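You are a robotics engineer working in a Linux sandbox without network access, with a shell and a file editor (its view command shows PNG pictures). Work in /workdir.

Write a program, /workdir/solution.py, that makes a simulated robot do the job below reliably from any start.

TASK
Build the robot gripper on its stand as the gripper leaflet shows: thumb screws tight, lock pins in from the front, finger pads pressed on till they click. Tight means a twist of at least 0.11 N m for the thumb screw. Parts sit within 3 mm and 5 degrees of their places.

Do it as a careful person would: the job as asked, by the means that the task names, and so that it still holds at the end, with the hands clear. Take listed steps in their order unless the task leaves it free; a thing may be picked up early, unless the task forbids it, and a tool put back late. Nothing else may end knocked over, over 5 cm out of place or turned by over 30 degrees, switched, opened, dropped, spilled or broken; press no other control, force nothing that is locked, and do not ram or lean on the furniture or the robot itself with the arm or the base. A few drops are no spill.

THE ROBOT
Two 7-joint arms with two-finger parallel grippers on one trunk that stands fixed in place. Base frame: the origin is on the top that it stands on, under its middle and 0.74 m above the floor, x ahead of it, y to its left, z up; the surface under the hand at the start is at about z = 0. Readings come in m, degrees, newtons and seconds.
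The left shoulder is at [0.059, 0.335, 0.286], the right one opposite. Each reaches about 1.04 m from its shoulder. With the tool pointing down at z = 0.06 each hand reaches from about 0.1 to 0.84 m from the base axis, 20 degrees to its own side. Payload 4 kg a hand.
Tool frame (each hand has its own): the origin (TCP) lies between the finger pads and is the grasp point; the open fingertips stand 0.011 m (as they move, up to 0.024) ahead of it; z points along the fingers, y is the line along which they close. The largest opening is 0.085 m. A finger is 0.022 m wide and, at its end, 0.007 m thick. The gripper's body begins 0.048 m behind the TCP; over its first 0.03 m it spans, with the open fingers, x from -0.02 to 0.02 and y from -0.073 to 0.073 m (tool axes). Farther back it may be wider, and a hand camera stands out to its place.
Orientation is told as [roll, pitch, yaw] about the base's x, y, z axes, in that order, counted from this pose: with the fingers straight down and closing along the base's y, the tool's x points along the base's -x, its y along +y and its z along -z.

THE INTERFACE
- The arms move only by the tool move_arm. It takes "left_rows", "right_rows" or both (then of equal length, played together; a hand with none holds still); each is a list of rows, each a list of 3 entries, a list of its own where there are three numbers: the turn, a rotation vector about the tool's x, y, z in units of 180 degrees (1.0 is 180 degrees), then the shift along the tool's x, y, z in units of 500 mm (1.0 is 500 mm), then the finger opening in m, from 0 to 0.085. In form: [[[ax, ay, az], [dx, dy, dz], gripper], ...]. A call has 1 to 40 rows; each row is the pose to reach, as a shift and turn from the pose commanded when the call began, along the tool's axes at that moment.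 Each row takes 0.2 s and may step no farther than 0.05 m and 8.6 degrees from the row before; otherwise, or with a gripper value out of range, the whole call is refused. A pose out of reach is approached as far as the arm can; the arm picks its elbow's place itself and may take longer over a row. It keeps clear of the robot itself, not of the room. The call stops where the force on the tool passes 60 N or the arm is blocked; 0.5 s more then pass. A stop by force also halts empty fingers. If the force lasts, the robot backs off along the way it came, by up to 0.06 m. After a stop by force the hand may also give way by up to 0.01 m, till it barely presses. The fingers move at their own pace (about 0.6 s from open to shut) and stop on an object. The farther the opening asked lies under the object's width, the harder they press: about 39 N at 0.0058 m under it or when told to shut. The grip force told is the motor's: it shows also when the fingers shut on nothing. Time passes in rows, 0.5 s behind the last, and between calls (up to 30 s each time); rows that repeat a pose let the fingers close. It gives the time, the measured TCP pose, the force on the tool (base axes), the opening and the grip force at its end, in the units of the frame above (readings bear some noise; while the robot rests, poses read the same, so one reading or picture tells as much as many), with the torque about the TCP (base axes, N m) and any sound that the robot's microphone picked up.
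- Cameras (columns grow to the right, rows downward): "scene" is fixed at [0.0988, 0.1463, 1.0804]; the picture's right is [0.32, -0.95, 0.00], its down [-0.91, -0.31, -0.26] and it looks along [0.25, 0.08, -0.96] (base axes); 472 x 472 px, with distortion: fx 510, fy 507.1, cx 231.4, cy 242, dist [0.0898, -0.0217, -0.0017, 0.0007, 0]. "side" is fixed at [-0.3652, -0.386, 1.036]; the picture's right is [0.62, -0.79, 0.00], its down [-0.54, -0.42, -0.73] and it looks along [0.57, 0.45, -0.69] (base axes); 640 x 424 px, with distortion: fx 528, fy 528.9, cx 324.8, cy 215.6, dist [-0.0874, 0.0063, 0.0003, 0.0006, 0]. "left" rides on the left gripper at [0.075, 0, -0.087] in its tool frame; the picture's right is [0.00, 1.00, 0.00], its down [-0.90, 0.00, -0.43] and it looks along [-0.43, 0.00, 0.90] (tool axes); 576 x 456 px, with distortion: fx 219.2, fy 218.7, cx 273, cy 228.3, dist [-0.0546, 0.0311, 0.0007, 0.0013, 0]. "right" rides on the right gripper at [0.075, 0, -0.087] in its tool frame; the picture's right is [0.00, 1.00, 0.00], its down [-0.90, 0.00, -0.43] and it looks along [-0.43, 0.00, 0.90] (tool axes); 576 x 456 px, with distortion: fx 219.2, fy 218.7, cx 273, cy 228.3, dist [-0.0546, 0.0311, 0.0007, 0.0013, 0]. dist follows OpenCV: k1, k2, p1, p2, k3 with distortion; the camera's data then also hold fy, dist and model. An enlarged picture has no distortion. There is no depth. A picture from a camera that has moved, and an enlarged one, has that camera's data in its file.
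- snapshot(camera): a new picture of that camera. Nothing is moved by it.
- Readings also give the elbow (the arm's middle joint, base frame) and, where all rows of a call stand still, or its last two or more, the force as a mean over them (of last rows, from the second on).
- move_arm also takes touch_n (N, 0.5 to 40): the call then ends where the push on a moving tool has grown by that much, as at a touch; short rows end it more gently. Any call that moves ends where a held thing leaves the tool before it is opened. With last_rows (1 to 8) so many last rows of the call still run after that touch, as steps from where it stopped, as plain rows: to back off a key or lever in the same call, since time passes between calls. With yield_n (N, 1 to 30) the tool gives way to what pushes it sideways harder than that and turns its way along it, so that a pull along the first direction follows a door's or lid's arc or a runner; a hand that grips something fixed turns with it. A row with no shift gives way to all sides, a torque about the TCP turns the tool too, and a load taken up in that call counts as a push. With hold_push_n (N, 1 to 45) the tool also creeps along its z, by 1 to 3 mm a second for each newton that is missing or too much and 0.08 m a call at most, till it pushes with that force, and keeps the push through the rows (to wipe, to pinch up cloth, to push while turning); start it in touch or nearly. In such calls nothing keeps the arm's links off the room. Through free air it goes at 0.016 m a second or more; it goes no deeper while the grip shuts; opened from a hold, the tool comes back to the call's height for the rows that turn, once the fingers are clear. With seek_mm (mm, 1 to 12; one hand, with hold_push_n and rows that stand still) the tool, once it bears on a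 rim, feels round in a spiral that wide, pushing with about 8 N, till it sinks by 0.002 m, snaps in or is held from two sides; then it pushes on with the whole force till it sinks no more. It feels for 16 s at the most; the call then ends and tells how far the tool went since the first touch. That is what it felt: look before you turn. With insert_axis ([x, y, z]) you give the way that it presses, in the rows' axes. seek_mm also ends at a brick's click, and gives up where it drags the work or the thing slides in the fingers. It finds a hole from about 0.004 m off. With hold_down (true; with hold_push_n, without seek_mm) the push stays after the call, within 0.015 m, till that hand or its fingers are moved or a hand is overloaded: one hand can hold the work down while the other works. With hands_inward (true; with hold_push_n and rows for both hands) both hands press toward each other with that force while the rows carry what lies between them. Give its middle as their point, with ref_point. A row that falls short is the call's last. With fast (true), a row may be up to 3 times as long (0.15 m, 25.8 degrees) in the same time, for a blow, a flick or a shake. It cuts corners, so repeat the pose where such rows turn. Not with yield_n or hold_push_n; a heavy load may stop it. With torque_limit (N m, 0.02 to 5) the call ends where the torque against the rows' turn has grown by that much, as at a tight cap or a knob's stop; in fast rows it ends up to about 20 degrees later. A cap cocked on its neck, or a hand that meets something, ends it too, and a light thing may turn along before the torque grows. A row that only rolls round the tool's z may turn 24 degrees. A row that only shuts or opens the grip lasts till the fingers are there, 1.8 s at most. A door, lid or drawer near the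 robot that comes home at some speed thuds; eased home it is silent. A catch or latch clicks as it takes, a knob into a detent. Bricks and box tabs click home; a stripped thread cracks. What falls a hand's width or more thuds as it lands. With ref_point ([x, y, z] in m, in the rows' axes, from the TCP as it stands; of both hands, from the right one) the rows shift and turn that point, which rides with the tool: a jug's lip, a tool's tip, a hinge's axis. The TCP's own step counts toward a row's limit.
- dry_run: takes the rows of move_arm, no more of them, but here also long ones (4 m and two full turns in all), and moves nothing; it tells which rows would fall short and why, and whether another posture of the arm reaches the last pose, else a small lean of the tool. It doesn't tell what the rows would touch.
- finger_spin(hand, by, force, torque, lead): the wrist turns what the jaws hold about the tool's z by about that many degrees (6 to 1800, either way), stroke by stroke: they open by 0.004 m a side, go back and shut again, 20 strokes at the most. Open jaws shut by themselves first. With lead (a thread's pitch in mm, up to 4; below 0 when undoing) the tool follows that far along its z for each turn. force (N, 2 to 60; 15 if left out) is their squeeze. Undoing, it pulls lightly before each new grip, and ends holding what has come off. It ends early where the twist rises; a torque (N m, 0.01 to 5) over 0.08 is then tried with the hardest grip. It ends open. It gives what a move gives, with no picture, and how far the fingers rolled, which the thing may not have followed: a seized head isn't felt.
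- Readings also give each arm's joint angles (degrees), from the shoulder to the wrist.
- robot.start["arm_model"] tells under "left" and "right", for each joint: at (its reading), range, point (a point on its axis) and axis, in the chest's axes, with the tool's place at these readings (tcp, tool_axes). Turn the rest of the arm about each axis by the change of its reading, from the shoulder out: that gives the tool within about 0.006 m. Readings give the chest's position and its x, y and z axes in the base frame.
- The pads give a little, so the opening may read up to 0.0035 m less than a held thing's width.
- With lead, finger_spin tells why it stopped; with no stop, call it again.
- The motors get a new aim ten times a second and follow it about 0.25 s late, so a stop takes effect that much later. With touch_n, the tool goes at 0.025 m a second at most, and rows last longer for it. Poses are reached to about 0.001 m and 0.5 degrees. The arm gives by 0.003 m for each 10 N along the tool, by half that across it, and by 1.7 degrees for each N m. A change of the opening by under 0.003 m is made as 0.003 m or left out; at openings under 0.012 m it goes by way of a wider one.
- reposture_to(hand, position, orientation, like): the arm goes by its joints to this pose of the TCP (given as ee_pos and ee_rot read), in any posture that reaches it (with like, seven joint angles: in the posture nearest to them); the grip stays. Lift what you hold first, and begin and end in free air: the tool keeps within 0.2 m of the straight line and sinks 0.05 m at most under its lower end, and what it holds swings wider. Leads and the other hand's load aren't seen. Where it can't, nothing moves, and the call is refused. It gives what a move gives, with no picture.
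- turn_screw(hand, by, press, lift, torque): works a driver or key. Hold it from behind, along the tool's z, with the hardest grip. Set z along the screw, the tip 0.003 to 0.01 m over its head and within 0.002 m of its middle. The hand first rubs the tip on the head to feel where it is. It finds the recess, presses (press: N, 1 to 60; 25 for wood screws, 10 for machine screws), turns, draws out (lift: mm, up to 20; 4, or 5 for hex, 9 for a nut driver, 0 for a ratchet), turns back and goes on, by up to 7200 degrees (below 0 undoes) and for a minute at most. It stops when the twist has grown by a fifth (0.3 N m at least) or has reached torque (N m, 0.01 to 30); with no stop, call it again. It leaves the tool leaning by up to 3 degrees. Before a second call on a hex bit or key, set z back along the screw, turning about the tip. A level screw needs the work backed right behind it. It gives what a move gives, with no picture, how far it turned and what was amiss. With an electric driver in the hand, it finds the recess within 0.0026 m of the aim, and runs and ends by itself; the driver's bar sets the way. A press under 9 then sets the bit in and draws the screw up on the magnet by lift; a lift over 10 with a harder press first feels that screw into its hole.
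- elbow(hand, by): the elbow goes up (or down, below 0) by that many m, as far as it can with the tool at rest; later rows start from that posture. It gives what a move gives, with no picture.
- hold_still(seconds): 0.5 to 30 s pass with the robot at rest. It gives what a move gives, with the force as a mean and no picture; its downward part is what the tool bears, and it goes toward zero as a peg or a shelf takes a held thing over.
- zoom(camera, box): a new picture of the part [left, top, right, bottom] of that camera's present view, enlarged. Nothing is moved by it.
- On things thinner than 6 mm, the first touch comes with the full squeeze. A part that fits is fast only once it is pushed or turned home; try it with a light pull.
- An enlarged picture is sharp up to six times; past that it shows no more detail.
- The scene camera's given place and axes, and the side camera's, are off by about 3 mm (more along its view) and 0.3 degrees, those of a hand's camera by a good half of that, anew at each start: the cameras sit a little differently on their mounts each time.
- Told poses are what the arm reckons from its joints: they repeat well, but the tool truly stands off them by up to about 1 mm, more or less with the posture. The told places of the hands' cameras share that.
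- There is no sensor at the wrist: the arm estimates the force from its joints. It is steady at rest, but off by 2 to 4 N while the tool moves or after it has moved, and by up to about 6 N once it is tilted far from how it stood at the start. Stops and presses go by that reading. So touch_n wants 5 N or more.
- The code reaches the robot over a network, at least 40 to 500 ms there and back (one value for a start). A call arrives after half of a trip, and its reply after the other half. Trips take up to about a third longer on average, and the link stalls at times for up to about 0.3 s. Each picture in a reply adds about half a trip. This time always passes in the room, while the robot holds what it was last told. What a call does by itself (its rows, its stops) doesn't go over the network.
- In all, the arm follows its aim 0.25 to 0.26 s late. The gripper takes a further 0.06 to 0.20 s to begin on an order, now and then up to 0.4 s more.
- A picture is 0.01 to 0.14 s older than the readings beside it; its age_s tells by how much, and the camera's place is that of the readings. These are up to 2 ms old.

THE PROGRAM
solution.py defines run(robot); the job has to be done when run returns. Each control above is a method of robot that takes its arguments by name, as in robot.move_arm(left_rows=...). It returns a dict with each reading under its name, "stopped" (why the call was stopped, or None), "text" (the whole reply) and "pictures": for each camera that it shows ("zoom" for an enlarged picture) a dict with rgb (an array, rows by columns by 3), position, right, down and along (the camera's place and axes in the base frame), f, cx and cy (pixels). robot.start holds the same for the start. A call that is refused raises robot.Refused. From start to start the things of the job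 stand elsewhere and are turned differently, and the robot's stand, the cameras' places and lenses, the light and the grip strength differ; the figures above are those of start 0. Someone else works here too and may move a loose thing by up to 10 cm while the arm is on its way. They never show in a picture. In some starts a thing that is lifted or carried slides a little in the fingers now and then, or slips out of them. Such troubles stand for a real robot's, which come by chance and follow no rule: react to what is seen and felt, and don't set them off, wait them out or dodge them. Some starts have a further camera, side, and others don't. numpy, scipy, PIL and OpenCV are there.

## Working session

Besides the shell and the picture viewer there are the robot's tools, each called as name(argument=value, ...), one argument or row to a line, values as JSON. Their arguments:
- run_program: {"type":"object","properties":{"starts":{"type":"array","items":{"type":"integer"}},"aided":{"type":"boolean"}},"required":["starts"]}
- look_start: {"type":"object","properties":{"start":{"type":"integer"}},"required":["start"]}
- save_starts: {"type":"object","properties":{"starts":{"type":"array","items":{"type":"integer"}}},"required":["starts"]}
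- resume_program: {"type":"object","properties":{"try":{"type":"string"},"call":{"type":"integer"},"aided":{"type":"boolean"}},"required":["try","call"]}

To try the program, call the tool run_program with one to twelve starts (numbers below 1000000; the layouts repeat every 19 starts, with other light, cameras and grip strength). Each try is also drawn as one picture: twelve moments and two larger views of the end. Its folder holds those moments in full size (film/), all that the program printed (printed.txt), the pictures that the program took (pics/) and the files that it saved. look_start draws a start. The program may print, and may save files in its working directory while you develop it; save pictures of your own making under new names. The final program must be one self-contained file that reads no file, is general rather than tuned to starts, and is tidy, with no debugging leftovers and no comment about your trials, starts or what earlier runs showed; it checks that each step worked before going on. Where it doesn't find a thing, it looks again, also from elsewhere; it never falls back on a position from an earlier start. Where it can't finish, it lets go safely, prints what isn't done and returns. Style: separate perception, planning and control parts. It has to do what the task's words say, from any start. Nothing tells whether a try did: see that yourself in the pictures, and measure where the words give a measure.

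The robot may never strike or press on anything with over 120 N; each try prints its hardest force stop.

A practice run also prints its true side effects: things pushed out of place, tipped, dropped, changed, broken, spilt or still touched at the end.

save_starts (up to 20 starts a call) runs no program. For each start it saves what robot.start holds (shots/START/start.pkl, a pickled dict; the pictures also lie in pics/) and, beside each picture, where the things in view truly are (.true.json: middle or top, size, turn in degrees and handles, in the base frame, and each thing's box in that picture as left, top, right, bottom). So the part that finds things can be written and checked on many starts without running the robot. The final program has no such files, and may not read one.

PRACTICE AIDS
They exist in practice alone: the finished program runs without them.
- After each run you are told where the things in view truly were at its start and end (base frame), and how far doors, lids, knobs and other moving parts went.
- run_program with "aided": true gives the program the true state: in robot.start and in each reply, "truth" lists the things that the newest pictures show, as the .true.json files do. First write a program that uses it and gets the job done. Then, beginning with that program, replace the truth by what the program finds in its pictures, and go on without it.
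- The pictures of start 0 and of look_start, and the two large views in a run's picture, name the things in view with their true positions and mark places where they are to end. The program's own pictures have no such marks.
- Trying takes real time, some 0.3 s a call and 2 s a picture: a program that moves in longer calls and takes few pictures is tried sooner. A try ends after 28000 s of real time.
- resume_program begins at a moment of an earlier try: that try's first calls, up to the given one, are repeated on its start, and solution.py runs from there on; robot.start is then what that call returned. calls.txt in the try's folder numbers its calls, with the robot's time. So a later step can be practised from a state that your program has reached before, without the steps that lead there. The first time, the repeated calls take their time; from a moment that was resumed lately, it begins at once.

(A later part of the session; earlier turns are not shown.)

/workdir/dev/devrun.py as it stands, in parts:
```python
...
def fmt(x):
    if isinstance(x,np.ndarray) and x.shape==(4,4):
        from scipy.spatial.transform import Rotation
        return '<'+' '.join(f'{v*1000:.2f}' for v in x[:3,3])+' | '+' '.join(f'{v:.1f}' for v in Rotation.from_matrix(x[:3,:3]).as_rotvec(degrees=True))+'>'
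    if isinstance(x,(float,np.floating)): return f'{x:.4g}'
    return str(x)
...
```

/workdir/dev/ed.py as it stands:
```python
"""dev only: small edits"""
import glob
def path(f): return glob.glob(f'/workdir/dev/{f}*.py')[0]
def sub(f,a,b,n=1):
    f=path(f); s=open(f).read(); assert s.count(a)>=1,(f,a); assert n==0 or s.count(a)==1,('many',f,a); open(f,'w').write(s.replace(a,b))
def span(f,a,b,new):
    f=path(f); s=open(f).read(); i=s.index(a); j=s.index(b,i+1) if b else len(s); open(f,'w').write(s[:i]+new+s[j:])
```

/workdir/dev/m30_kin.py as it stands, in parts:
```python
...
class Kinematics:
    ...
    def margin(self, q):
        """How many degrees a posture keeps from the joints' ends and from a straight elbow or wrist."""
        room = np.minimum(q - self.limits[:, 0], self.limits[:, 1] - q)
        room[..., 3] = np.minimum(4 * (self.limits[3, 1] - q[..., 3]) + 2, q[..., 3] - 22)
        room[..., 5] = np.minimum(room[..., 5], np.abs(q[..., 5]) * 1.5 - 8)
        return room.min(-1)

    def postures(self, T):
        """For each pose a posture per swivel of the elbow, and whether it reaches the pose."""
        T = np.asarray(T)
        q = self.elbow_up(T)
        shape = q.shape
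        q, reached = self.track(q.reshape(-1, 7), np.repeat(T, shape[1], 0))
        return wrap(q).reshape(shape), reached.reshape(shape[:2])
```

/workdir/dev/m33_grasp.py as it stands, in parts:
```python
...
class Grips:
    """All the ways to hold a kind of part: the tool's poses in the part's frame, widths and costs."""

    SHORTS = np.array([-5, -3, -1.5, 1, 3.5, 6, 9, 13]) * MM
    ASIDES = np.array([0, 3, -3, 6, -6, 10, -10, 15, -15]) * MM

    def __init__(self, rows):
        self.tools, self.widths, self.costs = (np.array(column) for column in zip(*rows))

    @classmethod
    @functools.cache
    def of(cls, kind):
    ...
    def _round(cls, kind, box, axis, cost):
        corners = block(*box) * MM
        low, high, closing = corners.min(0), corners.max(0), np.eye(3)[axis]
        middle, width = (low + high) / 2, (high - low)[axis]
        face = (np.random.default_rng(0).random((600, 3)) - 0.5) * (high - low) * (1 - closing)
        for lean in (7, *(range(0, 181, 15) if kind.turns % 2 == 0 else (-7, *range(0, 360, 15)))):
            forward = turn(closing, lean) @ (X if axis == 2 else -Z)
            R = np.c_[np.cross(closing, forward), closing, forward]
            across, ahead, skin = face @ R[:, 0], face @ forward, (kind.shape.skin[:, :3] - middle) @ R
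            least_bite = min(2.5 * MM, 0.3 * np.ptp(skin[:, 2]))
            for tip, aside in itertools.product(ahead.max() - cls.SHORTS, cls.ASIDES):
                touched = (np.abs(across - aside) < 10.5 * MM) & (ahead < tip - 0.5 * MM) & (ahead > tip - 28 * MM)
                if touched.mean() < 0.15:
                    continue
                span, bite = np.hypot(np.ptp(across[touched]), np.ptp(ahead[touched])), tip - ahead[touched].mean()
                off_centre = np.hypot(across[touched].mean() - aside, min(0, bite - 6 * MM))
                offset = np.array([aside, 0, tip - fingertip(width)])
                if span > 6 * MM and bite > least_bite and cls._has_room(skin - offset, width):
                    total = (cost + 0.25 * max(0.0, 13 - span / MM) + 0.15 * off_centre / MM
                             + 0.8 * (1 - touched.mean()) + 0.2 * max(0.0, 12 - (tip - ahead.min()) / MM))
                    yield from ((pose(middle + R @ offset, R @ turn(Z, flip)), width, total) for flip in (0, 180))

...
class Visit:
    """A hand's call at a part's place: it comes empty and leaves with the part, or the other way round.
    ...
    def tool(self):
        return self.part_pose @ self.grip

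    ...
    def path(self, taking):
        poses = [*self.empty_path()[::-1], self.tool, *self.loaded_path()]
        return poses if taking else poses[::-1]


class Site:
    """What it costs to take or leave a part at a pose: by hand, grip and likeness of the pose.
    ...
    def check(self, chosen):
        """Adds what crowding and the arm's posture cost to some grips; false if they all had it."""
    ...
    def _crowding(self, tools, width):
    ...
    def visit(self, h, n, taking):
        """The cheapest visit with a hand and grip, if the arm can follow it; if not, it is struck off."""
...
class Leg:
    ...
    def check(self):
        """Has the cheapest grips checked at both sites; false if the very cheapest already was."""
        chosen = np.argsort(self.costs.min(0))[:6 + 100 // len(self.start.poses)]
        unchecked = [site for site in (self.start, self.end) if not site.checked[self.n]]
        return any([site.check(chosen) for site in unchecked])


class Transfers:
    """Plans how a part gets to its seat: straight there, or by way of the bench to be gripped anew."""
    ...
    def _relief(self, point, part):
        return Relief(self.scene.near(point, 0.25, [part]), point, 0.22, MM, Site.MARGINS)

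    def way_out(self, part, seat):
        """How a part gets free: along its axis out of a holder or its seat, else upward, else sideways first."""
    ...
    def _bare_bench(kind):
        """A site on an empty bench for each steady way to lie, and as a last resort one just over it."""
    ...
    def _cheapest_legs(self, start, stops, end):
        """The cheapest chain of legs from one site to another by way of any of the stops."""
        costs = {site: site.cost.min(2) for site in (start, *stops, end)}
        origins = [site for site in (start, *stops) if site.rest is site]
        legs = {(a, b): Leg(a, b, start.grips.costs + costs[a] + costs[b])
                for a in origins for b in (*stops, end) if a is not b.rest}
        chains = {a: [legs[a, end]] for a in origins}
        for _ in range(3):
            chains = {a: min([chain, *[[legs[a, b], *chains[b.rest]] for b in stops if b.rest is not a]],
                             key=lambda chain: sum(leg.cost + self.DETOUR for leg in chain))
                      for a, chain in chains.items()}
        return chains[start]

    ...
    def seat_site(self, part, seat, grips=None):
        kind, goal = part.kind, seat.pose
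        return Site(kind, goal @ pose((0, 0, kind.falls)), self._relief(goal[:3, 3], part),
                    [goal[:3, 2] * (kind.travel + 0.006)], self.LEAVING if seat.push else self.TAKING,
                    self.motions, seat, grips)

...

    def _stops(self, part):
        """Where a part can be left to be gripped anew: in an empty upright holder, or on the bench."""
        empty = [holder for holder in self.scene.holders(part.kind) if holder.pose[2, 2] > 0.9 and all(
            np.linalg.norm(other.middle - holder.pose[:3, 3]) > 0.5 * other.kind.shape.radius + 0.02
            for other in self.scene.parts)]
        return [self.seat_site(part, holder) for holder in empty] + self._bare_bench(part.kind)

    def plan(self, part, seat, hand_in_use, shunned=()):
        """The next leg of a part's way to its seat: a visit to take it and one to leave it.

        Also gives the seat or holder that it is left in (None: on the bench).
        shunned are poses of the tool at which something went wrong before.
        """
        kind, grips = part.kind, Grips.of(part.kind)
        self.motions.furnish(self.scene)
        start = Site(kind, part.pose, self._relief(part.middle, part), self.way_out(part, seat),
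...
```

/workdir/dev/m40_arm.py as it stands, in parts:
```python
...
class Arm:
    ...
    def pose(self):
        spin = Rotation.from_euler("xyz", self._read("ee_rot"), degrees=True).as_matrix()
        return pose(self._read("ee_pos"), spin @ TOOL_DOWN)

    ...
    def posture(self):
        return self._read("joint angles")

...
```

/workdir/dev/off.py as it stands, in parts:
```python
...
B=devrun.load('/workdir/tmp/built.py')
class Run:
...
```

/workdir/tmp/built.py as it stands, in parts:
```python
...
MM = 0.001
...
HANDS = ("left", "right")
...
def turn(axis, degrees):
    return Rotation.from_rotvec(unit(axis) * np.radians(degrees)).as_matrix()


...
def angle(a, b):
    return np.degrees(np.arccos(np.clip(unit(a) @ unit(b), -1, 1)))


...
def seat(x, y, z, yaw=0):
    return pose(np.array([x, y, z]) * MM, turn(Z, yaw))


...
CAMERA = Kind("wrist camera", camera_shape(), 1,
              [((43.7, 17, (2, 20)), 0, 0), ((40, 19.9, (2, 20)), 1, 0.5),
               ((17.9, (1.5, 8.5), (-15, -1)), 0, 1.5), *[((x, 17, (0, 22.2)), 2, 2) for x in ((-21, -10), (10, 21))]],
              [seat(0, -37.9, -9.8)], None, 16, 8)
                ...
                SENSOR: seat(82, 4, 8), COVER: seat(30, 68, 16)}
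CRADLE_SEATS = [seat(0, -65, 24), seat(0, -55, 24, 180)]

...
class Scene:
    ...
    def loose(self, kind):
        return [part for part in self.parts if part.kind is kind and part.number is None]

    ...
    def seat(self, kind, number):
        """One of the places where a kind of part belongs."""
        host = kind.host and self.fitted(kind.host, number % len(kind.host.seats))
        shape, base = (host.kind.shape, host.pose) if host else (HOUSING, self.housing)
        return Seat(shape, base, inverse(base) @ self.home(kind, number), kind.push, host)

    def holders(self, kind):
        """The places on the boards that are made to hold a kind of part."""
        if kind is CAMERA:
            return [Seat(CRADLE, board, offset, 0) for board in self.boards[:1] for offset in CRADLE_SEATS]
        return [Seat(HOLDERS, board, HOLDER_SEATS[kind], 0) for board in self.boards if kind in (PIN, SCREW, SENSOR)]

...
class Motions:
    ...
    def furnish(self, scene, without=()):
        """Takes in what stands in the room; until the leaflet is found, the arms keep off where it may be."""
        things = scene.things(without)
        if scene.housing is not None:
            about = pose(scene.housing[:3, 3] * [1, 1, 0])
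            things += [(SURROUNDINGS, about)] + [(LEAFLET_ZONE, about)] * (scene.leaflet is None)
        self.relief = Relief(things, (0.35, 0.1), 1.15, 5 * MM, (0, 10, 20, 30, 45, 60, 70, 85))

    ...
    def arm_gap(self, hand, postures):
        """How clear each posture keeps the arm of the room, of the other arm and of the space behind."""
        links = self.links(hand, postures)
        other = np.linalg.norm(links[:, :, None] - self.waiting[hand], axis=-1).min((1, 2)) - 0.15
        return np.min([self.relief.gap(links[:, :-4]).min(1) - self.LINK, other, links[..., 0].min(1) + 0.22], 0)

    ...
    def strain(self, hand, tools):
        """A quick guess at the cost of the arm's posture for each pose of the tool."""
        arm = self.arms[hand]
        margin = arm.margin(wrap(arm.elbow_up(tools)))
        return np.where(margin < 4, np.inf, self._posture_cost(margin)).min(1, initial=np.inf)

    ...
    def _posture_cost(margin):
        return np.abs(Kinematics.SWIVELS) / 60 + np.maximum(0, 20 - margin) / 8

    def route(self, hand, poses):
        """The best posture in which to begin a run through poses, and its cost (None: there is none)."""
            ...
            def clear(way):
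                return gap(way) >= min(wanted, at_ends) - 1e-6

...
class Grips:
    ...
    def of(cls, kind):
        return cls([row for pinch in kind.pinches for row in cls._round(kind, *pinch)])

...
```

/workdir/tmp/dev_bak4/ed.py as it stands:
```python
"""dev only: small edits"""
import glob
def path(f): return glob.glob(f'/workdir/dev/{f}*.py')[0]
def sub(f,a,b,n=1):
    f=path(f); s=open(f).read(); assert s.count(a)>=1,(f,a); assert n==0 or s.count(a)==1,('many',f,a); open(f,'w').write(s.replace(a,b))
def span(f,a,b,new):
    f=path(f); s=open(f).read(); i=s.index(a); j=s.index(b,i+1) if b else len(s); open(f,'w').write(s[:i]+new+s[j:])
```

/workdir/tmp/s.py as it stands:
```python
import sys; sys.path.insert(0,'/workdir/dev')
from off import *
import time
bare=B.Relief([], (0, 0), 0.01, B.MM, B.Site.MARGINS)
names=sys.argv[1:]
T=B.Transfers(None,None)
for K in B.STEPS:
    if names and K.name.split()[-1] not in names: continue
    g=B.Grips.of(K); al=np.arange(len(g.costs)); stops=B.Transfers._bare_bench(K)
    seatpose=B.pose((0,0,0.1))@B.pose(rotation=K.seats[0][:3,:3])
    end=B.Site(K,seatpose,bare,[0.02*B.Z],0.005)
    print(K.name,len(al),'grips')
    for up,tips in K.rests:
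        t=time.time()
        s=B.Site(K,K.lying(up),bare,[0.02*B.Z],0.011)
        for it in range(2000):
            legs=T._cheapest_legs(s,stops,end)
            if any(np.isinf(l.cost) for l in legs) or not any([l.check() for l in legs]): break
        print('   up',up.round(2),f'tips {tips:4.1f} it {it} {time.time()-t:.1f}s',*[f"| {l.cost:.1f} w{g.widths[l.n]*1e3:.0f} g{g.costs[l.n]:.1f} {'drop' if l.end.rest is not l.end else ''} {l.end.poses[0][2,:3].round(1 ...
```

View /workdir/runs/036_start58/film.png

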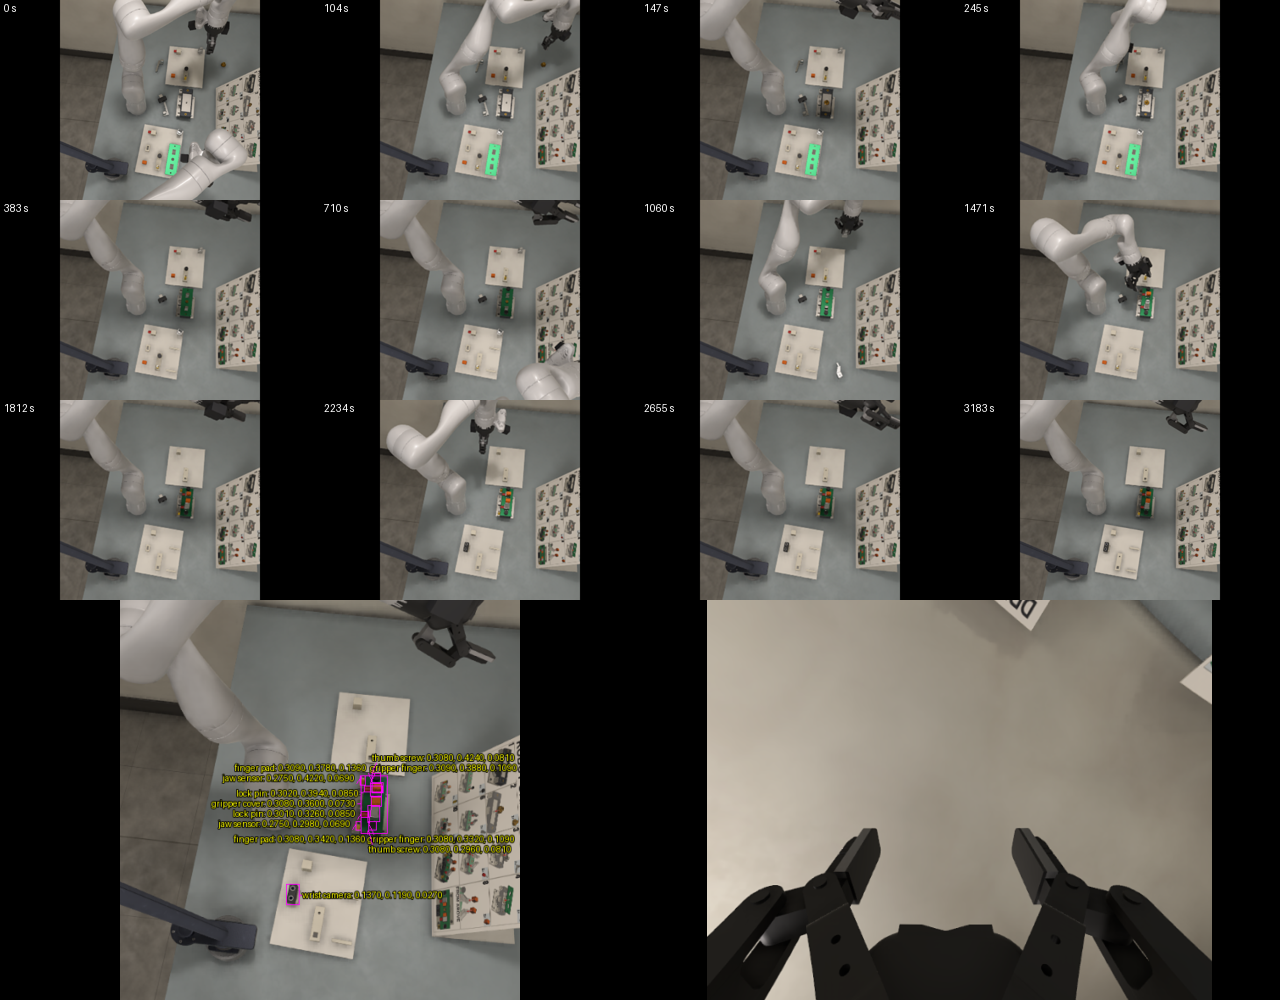

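```bash
cd /workdir; cat dev/off.py; ALL=1 W=190 dev/lg 036_start58 "to=holder" | sed -n 1,60p | cut -c1-170 | grep -v zoom | tail -32; grep -n "==== \|cpu" runs/036_start58/log.txt | tail -8
```

```text
"""dev only: rebuilds views of a run offline"""
import sys; sys.path.insert(0,'/workdir/dev')
import devrun,glob,re,os,json,cv2,numpy as np
from devrun import fmt
B=devrun.load('/workdir/tmp/built.py')
class Run:
    def __init__(s,run):
        s.d=f'/workdir/runs/{run}'; s.log=open(s.d+'/log.txt').read()
        s.calls=[int(m) for m in re.findall(r'^#(\d+) zoom',s.log,re.M)]
        s.fs=sorted(glob.glob(s.d+'/pics/*_zoom.png'),key=lambda f:int(os.path.basename(f).split('_')[0]))[-len(s.calls):]
    def job(s,n):
        k=max(int(re.search(r'state_(\d+)',f).group(1)) for f in glob.glob(s.d+'/state_*.pkl') if int(re.search(r'state_(\d+)',f).group(1))<=n)
        return devrun.restore(B,None,f'{s.d}/state_{k}.pkl')
    def view(s,n,job=None):
        job=job or s.job(n); f=s.fs[s.calls.index(n)]; j=json.load(open(f[:-4]+'.json')); rgb=cv2.imread(f)[...,::-1].copy()
        told=B.pose(j['position'],np.array([j['right'],j['down'],j['along']]).T)
        best=None
        for m in re.finditer(r'^#(\d+) \w+ ([lr]) .*?> (\S+) (\S+) (\S+) \| (\S+) (\S+) (\S+) F .*? w([\d.]+)',s.log,re.M):
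            if int(m.group(1))>n: break
            v=list(map(float,m.groups()[2:])); T=B.pose(np.array(v[:3])/1000,B.Rotation.from_euler('xyz',v[3:6],degrees=True).as_matrix()@B.TOOL_DOWN)
            if np.linalg.norm((T@B.NOMINAL_MOUNT)[:3,3]-told[:3,3])<0.006: best=(m.group(2),T,v[6]/1000)
        arm=job.shop.arms['left' if best[0]=='l' else 'right']
        v=B.View(dict(rgb=rgb,f=j['f'],cx=j['cx'],cy=j['cy']),best[1]@arm.mount,[(B.hand_shape(best[2]),best[1])]); v.rgb=rgb; v.n=n; v.tool=best[1]; return v
def draw(v,things,colours=((255,0,255),(0,255,0),(0,255,255))):
    im=v.rgb[...,::-1].copy()
    for k,(shape,T) in enumerate(things):
        eye=B.place(B.inverse(T),v.eye); p,a,w=shape.outline(eye,shape.edges_facing(eye)); P=B.place(T,p); P=P[v.open_to(P)]
        for q in v.project(P)[0]: cv2.circle(im,(int(q[0]*16),int(q[1]*16)),13,colours[k%len(colours)],-1,cv2.LINE_AA,4)
    return im
def show(ims,cols=3,k=.75):
    ims=[cv2.resize(i,None,fx=k,fy=k,interpolation=cv2.INTER_AREA) for i in ims]
    h=max(i.shape[0] for i in ims);w=max(i.shape[1] for i in ims); cols=min(cols,len(ims))
    M=np.zeros((h*((len(ims)+cols-1)//cols),w*cols,3),np.uint8)
    for k,i in enumerate(ims): M[k//cols*h:k//cols*h+i.shape[0],k%cols*w:k%cols*w+i.shape[1]]=i
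    cv2.imwrite('/workdir/tmp/a.png',M)
#945 move r n4 d153.5 g0  > 154.6 117.8 66.3 | -0.2 59.8 -3.6 F -1.2 0.5 -0.4 w43.9  
  * like 0.9338
  . housing n=2 e=0.85 p=0.00 s=0.26 by <-0.39 0.63 -0.09 | 0.0 -0.0 -0.0>
#948 move r n1 d4.2 g0  > 155.7 117.9 62.2 | -0.3 59.8 -3.7 F -1.0 -0.5 0.2 w43.9  
#949 move r n13 d19.0 g0 touch=6 > 155.4 117.8 44.3 | -0.2 59.8 -3.6 F -2.5 -0.5 2.5 w43.9  
  * touch -9.929e-05 <-0.01 0.13 -0.10 | -0.1 -0.1 -0.1>
  * end -9.929e-05 <-0.01 0.13 -0.10 | -0.1 -0.1 -0.1>
#950 move r n1 d0.0 g55  > 155.3 117.6 43.3 | -0.2 59.9 -3.7 F -2.4 0.1 -0.3 w54.7  
#952 move r n3 d20.0 g55  > 172.2 116.8 54.3 | -0.2 59.8 -3.6 F -1.8 2.1 -0.8 w54.7  
#953 move r n2 d40.0 g55  > 207.3 114.8 73.6 | -0.2 59.8 -3.7 F -1.4 0.7 -0.8 w54.7  
#955 move r n4 d146.3 g55  > 206.6 114.9 220.6 | -0.2 59.8 -3.6 F 0.2 0.6 -0.6 w54.7  
  . camera n=2 e=0.89 p=0.96 s=0.89 by <0.23 -1.19 -0.01 | 5.4 0.1 0.1>
  . camera n=2 e=0.75 p=0.96 s=0.91 by <0.24 -1.78 0.49 | 0.5 0.0 0.0>
  . camera n=1 e=0.90 p=0.96 s=0.88 by <-0.05 -0.14 0.00 | 0.4 0.0 0.0>
!! Looking again: the wrist camera can't be gripped as it seems to lie.
#956 repo r   > 250.6 48.3 276.2 | 16.2 -3.7 32.1 F -0.2 0.0 -2.1 w54.7 q=[15, 17, -48, 101, 0, 56, 152] 
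#957 move r n1 d0.0 g85  > 250.7 48.5 275.3 | 16.2 -3.6 32.1 F 0.5 -0.4 -1.6 w85.3  
#959 repo r   > 181.8 167.9 281.1 | -10.7 -8.8 -0.7 F 1.0 -1.4 -1.0 w85.3 q=[81, 36, -3, 61, 11, 92, 95] 
#960 move r n1 d0.0 g85  > 182.2 167.9 281.2 | -10.7 -8.7 -0.7 F 1.0 -1.3 -1.1 w85.3  
  * board 0.9439 <-0.94 -1.07 0.00 | 0.0 0.0 0.1> (np.float64(0.0013552060118232113), np.float64(0.07349778176109109))
#962 repo r   > 450.3 -23.4 543.0 | 27.3 -7.3 -46.0 F 0.6 -0.2 -2.0 w85.3 q=[41, 8, 0, 61, 5, 84, 95] 
#963 repo r   > 398.9 -328.8 791.3 | 65.0 -4.3 -87.8 F 0.4 0.2 -2.7 w85.3 q=[2, -20, 1, 60, 1, 75, 94] 
#964 repo l   > 363.7 94.1 502.2 | 19.7 18.1 -167.4 F 1.8 -1.3 -1.2 w85.3 q=[39, -8, 0, 84, 1, 78, -48] 
#965 repo l   > 127.3 80.6 288.2 | -6.0 -11.3 121.4 F 2.4 -1.7 -0.6 w85.3 q=[73, 5, -4, 107, 2, 81, -19] 
#966 move l n1 d0.0 g85  > 127.2 80.2 288.2 | -5.9 -11.2 121.6 F 2.5 -0.9 -0.6 w85.3  
#968 repo l   > 362.5 92.5 502.3 | 7.7 25.1 161.9 F 2.5 -1.6 -1.6 w85.3 q=[39, -8, 0, 84, 2, 78, -19] 
#969 repo l   > 398.7 328.5 791.3 | 34.7 59.1 -141.0 F 5.2 -3.1 -1.6 w85.3 q=[0, -20, 0, 60, 0, 75, -19] 
#970 repo r   > 414.2 -6.2 539.8 | 29.8 -6.0 -45.6 F -0.5 -1.0 -0.5 w85.3 q=[47, 4, 1, 67, 6, 79, 90] 
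#971 repo r   > 108.6 144.9 288.2 | -5.6 -11.5 -0.1 F 0.2 0.1 -0.6 w85.3 q=[91, 28, -1, 74, 12, 84, 86] 
#972 move r n1 d0.0 g85  > 108.6 144.9 288.4 | -5.6 -11.5 -0.2 F 0.2 0.0 -0.9 w85.3  
#974 repo r   > 414.7 -7.6 539.5 | 29.8 -3.4 -49.7 F 0.9 1.3 -2.0 w85.3 q=[50, 4, 5, 67, 5, 80, 86] 
#975 repo r   > 398.3 -329.1 791.5 | 64.8 4.0 -91.7 F 0.2 -0.4 -2.0 w85.3 q=[0, -20, 0, 60, 0, 75, 86] 
701:==== finger 1 (state_463) cpu 126
814:==== lock pin 0 (state_532) cpu 133
891:==== lock pin 1 (state_579) cpu 137
1011:==== finger pad 0 (state_651) cpu 145
1079:==== finger pad 1 (state_692) cpu 150
1151:==== sensor 0 (state_735) cpu 154
1215:==== sensor 1 (state_774) cpu 159
1392:==== wrist camera 0 (state_892) cpu 174
```

```bash
cd /workdir; cat > tmp/t1.py <<'E'
import sys; sys.path.insert(0,'/workdir/dev')
from off import *
import time
job=Run('036_start58').job(892); sc=job.scene; T=job.transfers
part=sc.loose(B.CAMERA)[0]; seat=sc.seat(B.CAMERA,0)
job.shop.motions.furnish(sc)
print('part',fmt(part.pose),'holders',[fmt(h.pose) for h in sc.holders(B.CAMERA)], 'seat',fmt(seat.pose))
g=B.Grips.of(B.CAMERA); al=np.arange(len(g.costs))
t=time.time(); end=T.seat_site(part,seat); end.check(al); print(time.time()-t)
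ok=np.isfinite(end.cost.min(2))
print('end feasible',ok.sum(1))
import collections
def summary(site):
    c=site.cost.min(2)+g.costs; d=collections.defaultdict(list)
    for h,n in zip(*np.nonzero(np.isfinite(c))):
        d[(h,round(g.widths[n]*1e3),tuple(g.tools[n][:3,2].round(2)+0),tuple(g.tools[n][:3,0].round(1)+0))].append((c[h,n],n))
    for k,v in sorted(d.items()):
        n=min(v)[1]; r=site.visit(k[0],n,False)
        print(k[0],k[1],np.array(k[2]),np.array(k[3]),len(v),round(min(v)[0],1),'route' if r else '-')
summary(end)
E
python tmp/t1.py
```

```text
part <177.98 392.59 10.40 | 87.5 27.3 26.1> holders ['<138.18 118.35 24.00 | -0.0 -0.0 -93.4>', '<148.16 117.77 24.00 | -0.0 0.0 86.6>'] seat <269.34 360.10 60.21 | -0.0 0.0 -89.9>
0.48148202896118164
end feasible [18 23]
0 44 [ 0.   -0.12 -0.99] [ 0.  -1.   0.1] 4 3.8 route
0 44 [ 0.   -0.12 -0.99] [ 0.   1.  -0.1] 14 2.8 route
1 44 [ 0.    0.26 -0.97] [0.  1.  0.3] 23 3.4 -
```

```bash
cd /workdir; cat >> tmp/t1.py <<'E'
feas=np.flatnonzero(np.isfinite(T.seat_site(part,seat).cost.min(2)[0])&ok[0])
h0=sc.holders(B.CAMERA)[0]
R=lambda v:B.Rotation.from_rotvec(v,degrees=True).as_matrix()
for name,P in (('ideal',h0.pose),('meas',h0.pose@B.pose((0.0002,-0.0012,0),R([5.4,0.1,0.1]))),('found',B.pose((0.1374,0.1182,0.02394),R([3,-3.8,-93.2])))):
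    part.pose=P; job.shop.motions.furnish(sc)
    s=B.Site(B.CAMERA,P,T._relief(part.middle,part),T.way_out(part,seat),T.TAKING,T.motions)
    s.check(feas); print(name,s.way,s.cost[0,feas,0].round(1))
    print('  strain',T.motions.strain('left',P@g.tools[feas]).round(1))
    print('  crowd',s._crowding(P@g.tools[feas],0.0437).round(1))
    for n in feas[[0,-1]]:
        v=B.Visit('left',P,g.tools[n],0.0437,0.055,s.way); print('  ',g.tools[n][:3,0].round(1),T.motions.route('left',v.path(True)))
        arm=T.motions.arms['left']
        for X in v.path(True):
            q,re=arm.postures([X]); print('     ',fmt(X),re[0]*1,arm.margin(q[0]).round(),(T.motions.arm_gap('left',q[0])*1000).round())
E
python tmp/t1.py | tail -50; cat dev/m30_kin.py
```

```text
0.41924452781677246
end feasible [18 23]
0 44 [ 0.   -0.12 -0.99] [ 0.  -1.   0.1] 4 3.8 route
0 44 [ 0.   -0.12 -0.99] [ 0.   1.  -0.1] 14 2.8 route
1 44 [ 0.    0.26 -0.97] [0.  1.  0.3] 23 3.4 -
ideal [[0.    0.    0.022]] [1.6 1.8 1.6 1.8 1.5 1.7 1.5 1.7 1.4 1.6 1.3 1.3 1.5 1.5 1.2 1.2 1.1 1.1]
  strain [1.4 1.6 1.4 1.6 1.3 1.5 1.3 1.5 1.2 1.4 1.1 1.1 1.3 1.3 1.  1.  0.9 0.9]
  crowd [0. 0. 0. 0. 0. 0. 0. 0. 0. 0. 0. 0. 0. 0. 0. 0. 0. 0.]
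   [ 0.   1.  -0.1] (array([ 61.9948,  -2.224 ,   0.437 , 126.9079,  -6.9071,  59.206 , -54.4366]), np.float64(1.8147348587534111))
      <136.51 118.46 220.00 | -179.4 5.3 11.0> [1 1 1 1 1 1 1 1 1] [58. 55. 31. 23. 56. 32. 51. 33. 44.] [35. 35. 35. 35. 35. 35. 35. 35. 35.]
      <136.51 118.46 103.40 | -179.4 5.3 11.0> [1 1 1 1 1 1 1 1 1] [23. 19. 28. 17. 29. 17. 30. 17. 30.] [ 35.  35.  35.  35.  35.  35.  35. -20.  35.]
      <129.21 118.88 43.85 | -179.4 5.3 11.0> [1 1 1 1 1 1 1 1 1] [ 5.  2.  8. -1. 10. -1. 11. -2. 11.] [ 35.  35.  35.  35.  35.  20.  35. -30.  35.]
      <129.21 118.88 65.85 | -179.4 5.3 11.0> [1 1 1 1 1 1 1 1 1] [10.  6. 14.  4. 15.  3. 16.  3. 16.] [ 35.  35.  35.  35.  35.  20.  35. -30.  35.]
      <129.21 118.88 220.00 | -179.4 5.3 11.0> [1 1 1 1 1 1 1 1 1] [58. 55. 31. 20. 56. 29. 51. 33. 44.] [35. 35. 35. 35. 35. 35. 35. 35. 35.]
   [ 0.  -1.   0.1] (array([-18.619 ,  22.3745, -98.9628, 125.2089,  17.459 ,  61.1621,  93.2013]), np.float64(1.19529746551477))
      <138.70 118.33 220.00 | -5.1 -172.9 -0.3> [1 1 1 1 1 1 1 1 1] [49. 33. 31. 17. 56.  4. 51. -2. 43.] [35. 35. 35. 35. 35. 35. 35. 35. 35.]
      <138.70 118.33 121.27 | -5.1 -172.9 -0.3> [1 1 1 1 1 1 1 1 1] [31. 22. 35.  5. 37. -1. 37.  9. 37.] [35. 35. 35. 35. 35. 35. 35. -5. 35.]
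      <131.40 118.76 61.72 | -5.1 -172.9 -0.3> [1 1 1 1 1 1 1 1 1] [10.  4. 13.  2. 15.  3. 16.  3. 16.] [ 35.  35.  35.  35.  35.  20.  35. -30.  35.]
      <131.40 118.76 83.72 | -5.1 -172.9 -0.3> [1 1 1 1 1 1 1 1 1] [16. 11. 20. -4. 21.  6. 22.  9. 22.] [ 35.  35.  35.  35.  35.  35.  35. -20.  35.]
      <131.40 118.76 220.00 | -5.1 -172.9 -0.3> [1 1 1 1 1 1 1 1 1] [50. 35. 31. 18. 56.  5. 51. -3. 44.] [35. 35. 35. 35. 35. 35. 35. 35. 35.]
meas [[0.    0.    0.022]] [inf inf inf inf inf inf inf inf inf inf inf inf inf inf inf inf inf inf]
  strain [inf inf inf inf inf inf inf inf inf inf inf inf inf inf inf inf inf inf]
  crowd [0. 0. 0. 0. 0. 0. 0. 0. 0. 0. 0. 0. 0. 0. 0. 0. 0. 0.]
   [ 0.   1.  -0.1] None
      <127.84 118.62 220.00 | -179.8 5.1 2.5> [1 1 1 1 1 1 1 1 1] [60. 58. 32.  9. 56. 19. 50. 28. 41.] [35. 35. 35. 35. 35. 35. 35. 35. 35.]
      <127.84 118.62 102.89 | -179.8 5.1 2.5> [1 1 1 1 1 1 1 1 1] [13.  8. 18.  7. 19.  6. 20.  6. 20.] [35. 35. 35. 35. 35. 35. 35. -5. 35.]
      <126.17 118.81 42.92 | -179.8 5.1 2.5> [1 1 1 1 1 1 1 1 1] [ -4.  -8.  -1. -10.   1. -11.   2. -11.   2.] [ 35.  35.  35.  35.  35.  10.  35. -50.  35.]
      <126.17 118.81 64.92 | -179.8 5.1 2.5> [1 1 1 1 1 1 1 1 1] [ 1. -3.  5. -5.  6. -6.  7. -6.  7.] [ 35.  35.  35.  35.  35.  20.  35. -30.  35.]
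      <126.17 118.81 220.00 | -179.8 5.1 2.5> [1 1 1 1 1 1 1 1 1] [60. 58. 32. 53. 18. 19. 50. 27. 41.] [35. 35. 35. 35. 35. 35. 35. 35. 35.]
   [ 0.  -1.   0.1] (array([  -8.164 ,   32.5214, -108.5805,  127.244 ,   31.7049,   67.4806,   66.5052]), np.float64(2.5523744132514423))
      <128.34 118.56 220.00 | -5.1 -178.3 -0.2> [1 1 1 1 1 1 1 1 1] [60. 43. 32.  9. 56. 12. 50. -0. 41.] [35. 35. 35. 35. 35. 35. 35. 35. 35.]
      <128.34 118.56 120.89 | -5.1 -178.3 -0.2> [1 1 1 1 1 1 1 1 1] [20. 15. 26. 14. 26. -1. 27.  3. 27.] [35. 35. 35. 35. 35. 35. 35. 20. 35.]
      <126.67 118.75 60.91 | -5.1 -178.3 -0.2> [1 1 1 1 1 1 1 1 1] [ 0. -4.  4. -6.  6. -7.  6. -7.  6.] [ 35.  35.  35.  35.  35.  20.  35. -40.  35.]
      <126.67 118.75 82.91 | -5.1 -178.3 -0.2> [1 1 1 1 1 1 1 1 1] [ 6.  2. 11.  0. 12. -0. 13. -1. 13.] [ 35.  35.  35.  35.  35.  35.  35. -20.  35.]
      <126.67 118.75 220.00 | -5.1 -178.3 -0.2> [1 1 1 1 1 1 1 1 1] [60. 44. 32. 27. 18. 12. 50. -0. 41.] [35. 35. 35. 35. 35. 35. 35. 35. 35.]
found [[0.    0.    0.022]] [inf inf inf inf inf inf inf inf inf inf inf inf inf inf inf inf inf inf]
  strain [inf inf inf inf inf inf inf inf inf inf inf inf inf inf inf inf inf inf]
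  crowd [0. 0. 0. 0. 0. 0. 0. 0. 0. 0. 0. 0. 0. 0. 0. 0. 0. 0.]
   [ 0.   1.  -0.1] None
      <129.81 119.16 220.00 | 179.6 -5.1 -4.2> [1 1 1 1 1 1 1 1 1] [60. 58. 34. 11. 56. 22. 50. 30. 42.] [35. 35. 35. 35. 35. 35. 35. 35. 35.]
      <129.81 119.16 102.99 | 179.6 -5.1 -4.2> [1 1 1 1 1 1 1 1 1] [13.  8. 18.  7. 19.  7. 20.  7. 20.] [35. 35. 35. 35. 35. 35. 35. -5. 35.]
      <126.97 118.92 43.06 | 179.6 -5.1 -4.2> [1 1 1 1 1 1 1 1 1] [ -4.  -8.  -1. -10.   1. -11.   2. -11.   2.] [ 35.  35.  35.  35.  35.  10.  35. -50.  35.]
      <126.97 118.92 65.06 | 179.6 -5.1 -4.2> [1 1 1 1 1 1 1 1 1] [ 1. -3.  5. -5.  7. -6.  7. -6.  7.] [ 35.  35.  35.  35.  35.  20.  35. -30.  35.]
      <126.97 118.92 220.00 | 179.6 -5.1 -4.2> [1 1 1 1 1 1 1 1 1] [60. 58. 34. 53. 20. 21. 50. 29. 42.] [35. 35. 35. 35. 35. 35. 35. 35. 35.]
   [ 0.  -1.   0.1] (array([ -10.2733,   32.5573, -108.471 ,  127.2356,   30.8308,   66.6854,   69.08  ]), np.float64(2.5407462504506952))
      <130.66 119.23 220.00 | -5.1 -177.2 0.5> [1 1 1 1 1 1 1 1 1] [58. 41. 34. 11. 56.  9. 50. -3. 42.] [35. 35. 35. 35. 35. 35. 35. 35. 35.]
      <130.66 119.23 120.97 | -5.1 -177.2 0.5> [1 1 1 1 1 1 1 1 1] [20. 15. 26. 11. 27. -4. 27.  5. 27.] [35. 35. 35. 35. 35. 35. 35. 10. 35.]
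      <127.82 118.99 61.04 | -5.1 -177.2 0.5> [1 1 1 1 1 1 1 1 1] [ 0. -4.  4. -6.  6. -7.  6. -7.  7.] [ 35.  35.  35.  35.  35.  20.  35. -40.  35.]
      <127.82 119.00 83.04 | -5.1 -177.2 0.5> [1 1 1 1 1 1 1 1 1] [ 6.  2. 11. -1. 12. -0. 13. -1. 13.] [ 35.  35.  35.  35.  35.  35.  35. -20.  35.]
      <127.82 119.00 220.00 | -5.1 -177.2 0.5> [1 1 1 1 1 1 1 1 1] [58. 41. 34. 11. 57. 10. 50. -2. 42.] [35. 35. 35. 35. 35. 35. 35. 35. 35.]
from m22_scene import *
# ---8<---
# ============================================================================
# Planning
# ============================================================================


def spin_matrices(axis, radians):
    """Rotations about one axis by many angles."""
    K = np.cross(np.eye(3), axis)
    s, c = np.sin(radians)[..., None, None], np.cos(radians)[..., None, None]
    return np.eye(3) + s * K + (1 - c) * (K @ K)


class Kinematics:
    """One arm's joints: where its links are, and which postures reach a pose."""

    SWIVELS = np.array([0, 15, -15, 30, -30, 45, -45, 60, -60])

    def __init__(self, model, chest):
        self.limits = np.array(model["range"], float)
        self.points = place(chest, model["point"])
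        self.axes = np.array(model["axis"]) @ chest[:3, :3].T
        self.tool = chest @ pose(model["tcp"], np.array(model["tool_axes"]).T)
        joints, axes, tools = self.forward(-np.array([model["at"]], float))
        self.points, self.axes, self.tool = joints[0], axes[0], tools[0]
        self.signs = np.sign([a[2 - k % 2] for k, a in enumerate(self.axes)])
        self.shoulder = self.points[1]
        self.upper = self.points[3, 2] - self.points[1, 2]
        self.fore = self.points[5, 2] - self.points[3, 2]
        self.wrist = self.tool[2, 3] - self.points[5, 2]

    def forward(self, q):
        """Joint places, joint axes and tool poses for rows of joint angles."""
        q = np.radians(np.atleast_2d(q))
        R, t = np.tile(np.eye(3), (len(q), 1, 1)), np.zeros((len(q), 3))
        joints, axes = [], []
        for point, axis, value in zip(self.points, self.axes, q.T):
            joints.append(R @ point + t)
            axes.append(R @ axis)
            R = R @ spin_matrices(unit(axis), value)
            t = joints[-1] - R @ point
        tools = np.tile(np.eye(4), (len(q), 1, 1))
        tools[:, :3, :3], tools[:, :3, 3] = R @ self.tool[:3, :3], R @ self.tool[:3, 3] + t
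        return np.stack(joints, 1), np.stack(axes, 1), tools

    def elbow_up(self, T):
        """Closed-form postures (poses x swivels x 7) of the arm without its small offsets."""
        reach = T[:, :3, 3] - self.wrist * T[:, :3, 2] - self.shoulder
        length = np.linalg.norm(reach, axis=1)
        along = reach / length[:, None]
        up = unit(Z - along * along[:, 2:])
        side = np.cross(along, up)
        lift = np.clip((self.upper ** 2 + length ** 2 - self.fore ** 2) / (2 * self.upper * length), -1, 1)
        swivel = np.radians(self.SWIVELS)[None, :, None]
        out = np.cos(swivel) * up[:, None] + np.sin(swivel) * side[:, None]
        upper = lift[:, None, None] * along[:, None] + np.sqrt(1 - lift ** 2)[:, None, None] * out
        fore = unit(reach[:, None] - self.upper * upper)
        back = np.where(np.sum(upper[..., :2] * along[:, None, :2], -1) < 0, -1, 1)
        a1 = np.arctan2(back * upper[..., 1], back * upper[..., 0])
        a2 = back * np.arccos(np.clip(upper[..., 2], -1, 1))
        R = spin_matrices(Z, a1) @ spin_matrices(Y, a2)
        v = np.einsum("nsji,nsj->nsi", R, fore)
        a3, a4 = np.arctan2(v[..., 1], v[..., 0]), np.arccos(np.clip(v[..., 2], -1, 1))
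        R = R @ spin_matrices(Z, a3) @ spin_matrices(Y, a4)
        M = R.swapaxes(-1, -2) @ (T[:, :3, :3] @ self.tool[:3, :3].T)[:, None]
        a5, a6 = np.arctan2(M[..., 1, 2], M[..., 0, 2]), np.arccos(np.clip(M[..., 2, 2], -1, 1))
        a7 = np.arctan2(M[..., 2, 1], -M[..., 2, 0])
        return np.degrees(np.stack([a1, a2, a3, a4, a5, a6, a7], -1)) * self.signs

    def track(self, q, T, steps=3):
        """The postures nearest to q that reach the poses T, as the arm itself would take them.

        Also tells which of them do reach their pose.
        """
        q = np.array(q, float)
        for step in range(steps + 1):
            joints, axes, tools = self.forward(q)
            spin = T[:, :3, :3] @ tools[:, :3, :3].swapaxes(1, 2)
            error = np.hstack([T[:, :3, 3] - tools[:, :3, 3], Rotation.from_matrix(spin).as_rotvec()])
            if step == steps:
                return q, (np.abs(error[:, :3]).max(1) < MM) & (np.abs(error[:, 3:]).max(1) < 0.005)
            J = np.concatenate([np.cross(axes, tools[:, None, :3, 3] - joints), axes], 2)
            gain = np.linalg.solve(J.swapaxes(1, 2) @ J + 1e-5 * np.eye(6), error[..., None])
            q += np.degrees(np.clip((J @ gain)[..., 0], -0.5, 0.5))

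    def margin(self, q):
        """How many degrees a posture keeps from the joints' ends and from a straight elbow or wrist."""
        room = np.minimum(q - self.limits[:, 0], self.limits[:, 1] - q)
        room[..., 3] = np.minimum(4 * (self.limits[3, 1] - q[..., 3]) + 2, q[..., 3] - 22)
        room[..., 5] = np.minimum(room[..., 5], np.abs(q[..., 5]) * 1.5 - 8)
        return room.min(-1)

    def postures(self, T):
        """For each pose a posture per swivel of the elbow, and whether it reaches the pose."""
        T = np.asarray(T)
        q = self.elbow_up(T)
        shape = q.shape
        q, reached = self.track(q.reshape(-1, 7), np.repeat(T, shape[1], 0))
        return wrap(q).reshape(shape), reached.reshape(shape[:2])
```

```bash
cd /workdir; cp -r dev tmp/dev_bak5; cat > tmp/e5.py <<'E'
import sys; sys.path.insert(0,'/workdir/dev')
from ed import *
sub('m32','''        """A quick guess at the cost of the arm's posture for each pose of the tool."""''','''        """A quick and lenient guess at the cost of the arm's posture for each pose of the tool."""''')
sub('m32','np.where(margin < 4, np.inf, self._posture_cost(margin)).min(1','np.where(margin < -4, np.inf, self._posture_cost(margin)).min(1')
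sub('m33','''        for lean in (7, *(range(0, 181, 15) if kind.turns % 2 == 0 else (-7, *range(0, 360, 15)))):
''','''        for lean in cls.LEANS if kind.turns % 2 == 0 else np.r_[cls.LEANS, -cls.LEANS[1:-1]]:
''')
sub('m33','''    SHORTS = np''','''    LEANS = np.array([0, 4, 7, 11, 15, 22, *range(30, 181, 15)])
    SHORTS = np''')
sub('m33','''        origins = [site for site in (start, *stops) if site.rest is site]
''','''        origins = [start, *dict.fromkeys(stop.rest for stop in stops)]
        costs = {site: site.cost.min(2) for site in (*origins, *stops, end)}
''')
sub('m33','''        costs = {site: site.cost.min(2) for site in (start, *stops, end)}
''','')
span('m33','    def _stops(self, part):','    def plan(self','''    def _holder_site(self, part, holder):
        site = self.seat_site(part, holder)
        if part.kind is CAMERA:
            site.rest = Site(CAMERA, holder.pose @ CRADLE_SAG, site.relief, site.way, self.TAKING, self.motions)
        return site

    def _stops(self, part):
        """Where a part can be left to be gripped anew: in a free upright holder, or on the bench."""
        free = [holder for holder in self.scene.holders(part.kind) if holder.pose[2, 2] > 0.9 and all(
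            np.linalg.norm(other.middle - holder.pose[:3, 3]) > 0.5 * other.kind.shape.radius + 0.02
            for other in self.scene.parts if other is not part)]
        return [self._holder_site(part, holder) for holder in free] + self._bare_bench(part.kind)

''')
sub('m12','''CRADLE_SEATS = [seat(0, -65, 24), seat(0, -55, 24, 180)]''','''CRADLE_SEATS, CRADLE_SAG = [seat(0, -65, 24), seat(0, -55, 24, 180)], pose(-MM * Y, turn(X, 5))''')
E
python tmp/e5.py; sed -n '/def _cheapest_legs/,/def _set_down/p' dev/m33_grasp.py; cat > tmp/t2.py <<'E'
import sys; sys.path.insert(0,'/workdir/dev')
from off import *
import time
job=Run('036_start58').job(892); sc=job.scene; T=job.transfers
part=sc.loose(B.CAMERA)[0]; seat=sc.seat(B.CAMERA,0)
h0=sc.holders(B.CAMERA)[0]
R=lambda v:B.Rotation.from_rotvec(v,degrees=True).as_matrix()
cl=B.Transfers._cheapest_legs; last=[]
def spy(s,*a): r=cl(s,*a); last.append(r); return r
B.Transfers._cheapest_legs=spy
for name,P in (('orig',part.pose),('ideal',h0.pose),('meas',h0.pose@B.pose((0.0002,-0.0012,0),R([5.4,0.1,0.1]))),('found',B.pose((0.1374,0.1182,0.02394),R([3,-3.8,-93.2]))),('more',h0.pose@B.pose((0.0002,-0.002,0),R([9,0.1,0.1])))):
    part.pose=P; t=time.time(); last.clear()
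    try:
        v,w,s=T.plan(part,seat,'right')
        g=B.Grips.of(part.kind)
        print(name,f'{time.time()-t:.1f}s it {len(last)}',[f"{B.HANDS[l.h]} w{g.widths[l.n]*1e3:.0f} lean {B.angle(g.tools[l.n][:3,2],-B.Z):.0f} c{l.cost:.1f} -> {fmt(l.end.poses[0])}" for l in last[-1]],v.posture.round())
    except B.Trouble as e: print(name,e,f'{time.time()-t:.1f}s it {len(last)}')
E
python tmp/t2.py
```

```text
    def _cheapest_legs(self, start, stops, end):
        """The cheapest chain of legs from one site to another by way of any of the stops."""
        origins = [start, *dict.fromkeys(stop.rest for stop in stops)]
        costs = {site: site.cost.min(2) for site in (*origins, *stops, end)}
        legs = {(a, b): Leg(a, b, start.grips.costs + costs[a] + costs[b])
                for a in origins for b in (*stops, end) if a is not b.rest}
        chains = {a: [legs[a, end]] for a in origins}
        for _ in range(3):
            chains = {a: min([chain, *[[legs[a, b], *chains[b.rest]] for b in stops if b.rest is not a]],
                             key=lambda chain: sum(leg.cost + self.DETOUR for leg in chain))
                      for a, chain in chains.items()}
        return chains[start]

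    def _set_down(self, part, leg, onward):
orig 6.6s it 48 ['right w44 lean 75 c2.4 -> <0.00 3.30 9.95 | 90.0 0.0 0.0>', 'right w44 lean 30 c9.1 -> <148.16 117.77 24.00 | -0.0 0.0 86.6>', 'left w44 lean 4 c4.2 -> <269.34 360.10 60.21 | -0.0 0.0 -89.9>'] [ 73.  54.  -0.  38. -13.  78.  52.]
ideal 3.3s it 38 ['left w44 lean 7 c4.8 -> <269.34 360.10 60.21 | -0.0 0.0 -89.9>'] [ 63.  -3.   0. 127.  -7.  59. -55.]
meas 4.1s it 44 ['left w44 lean 11 c6.3 -> <269.34 360.10 60.21 | -0.0 0.0 -89.9>'] [ -11.   33. -106.  126.   28.   66. -107.]
found 4.0s it 44 ['left w44 lean 11 c6.3 -> <269.34 360.10 60.21 | -0.0 0.0 -89.9>'] [ -12.   33. -106.  126.   27.   66. -105.]
more 4.5s it 53 ['right w44 lean 4 c0.3 -> <148.16 117.77 24.00 | -0.0 0.0 86.6>', 'left w44 lean 4 c4.2 -> <269.34 360.10 60.21 | -0.0 0.0 -89.9>'] [ 85.  24.   0.  93.   6.  63. -90.]
```

```bash
cd /workdir; python tmp/s.py 2>&1 | awk '/grips/{print} /inf/{print}'; dev/sol "cached=False"
```

```text
pinion 1356 grips
rack 3964 grips
cover 3276 grips
   up [ 0.  0. -1.] tips 84.9 it 0 0.0s | inf w54 g0.5  [0. 0. 1.]
   up [-0.  1. -0.] tips  5.0 it 0 0.0s | inf w54 g0.5  [0. 0. 1.]
thumb screw 1222 grips
finger 8012 grips
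lock pin 1262 grips
finger pad 4320 grips
sensor 3488 grips
wrist camera 9680 grips
```

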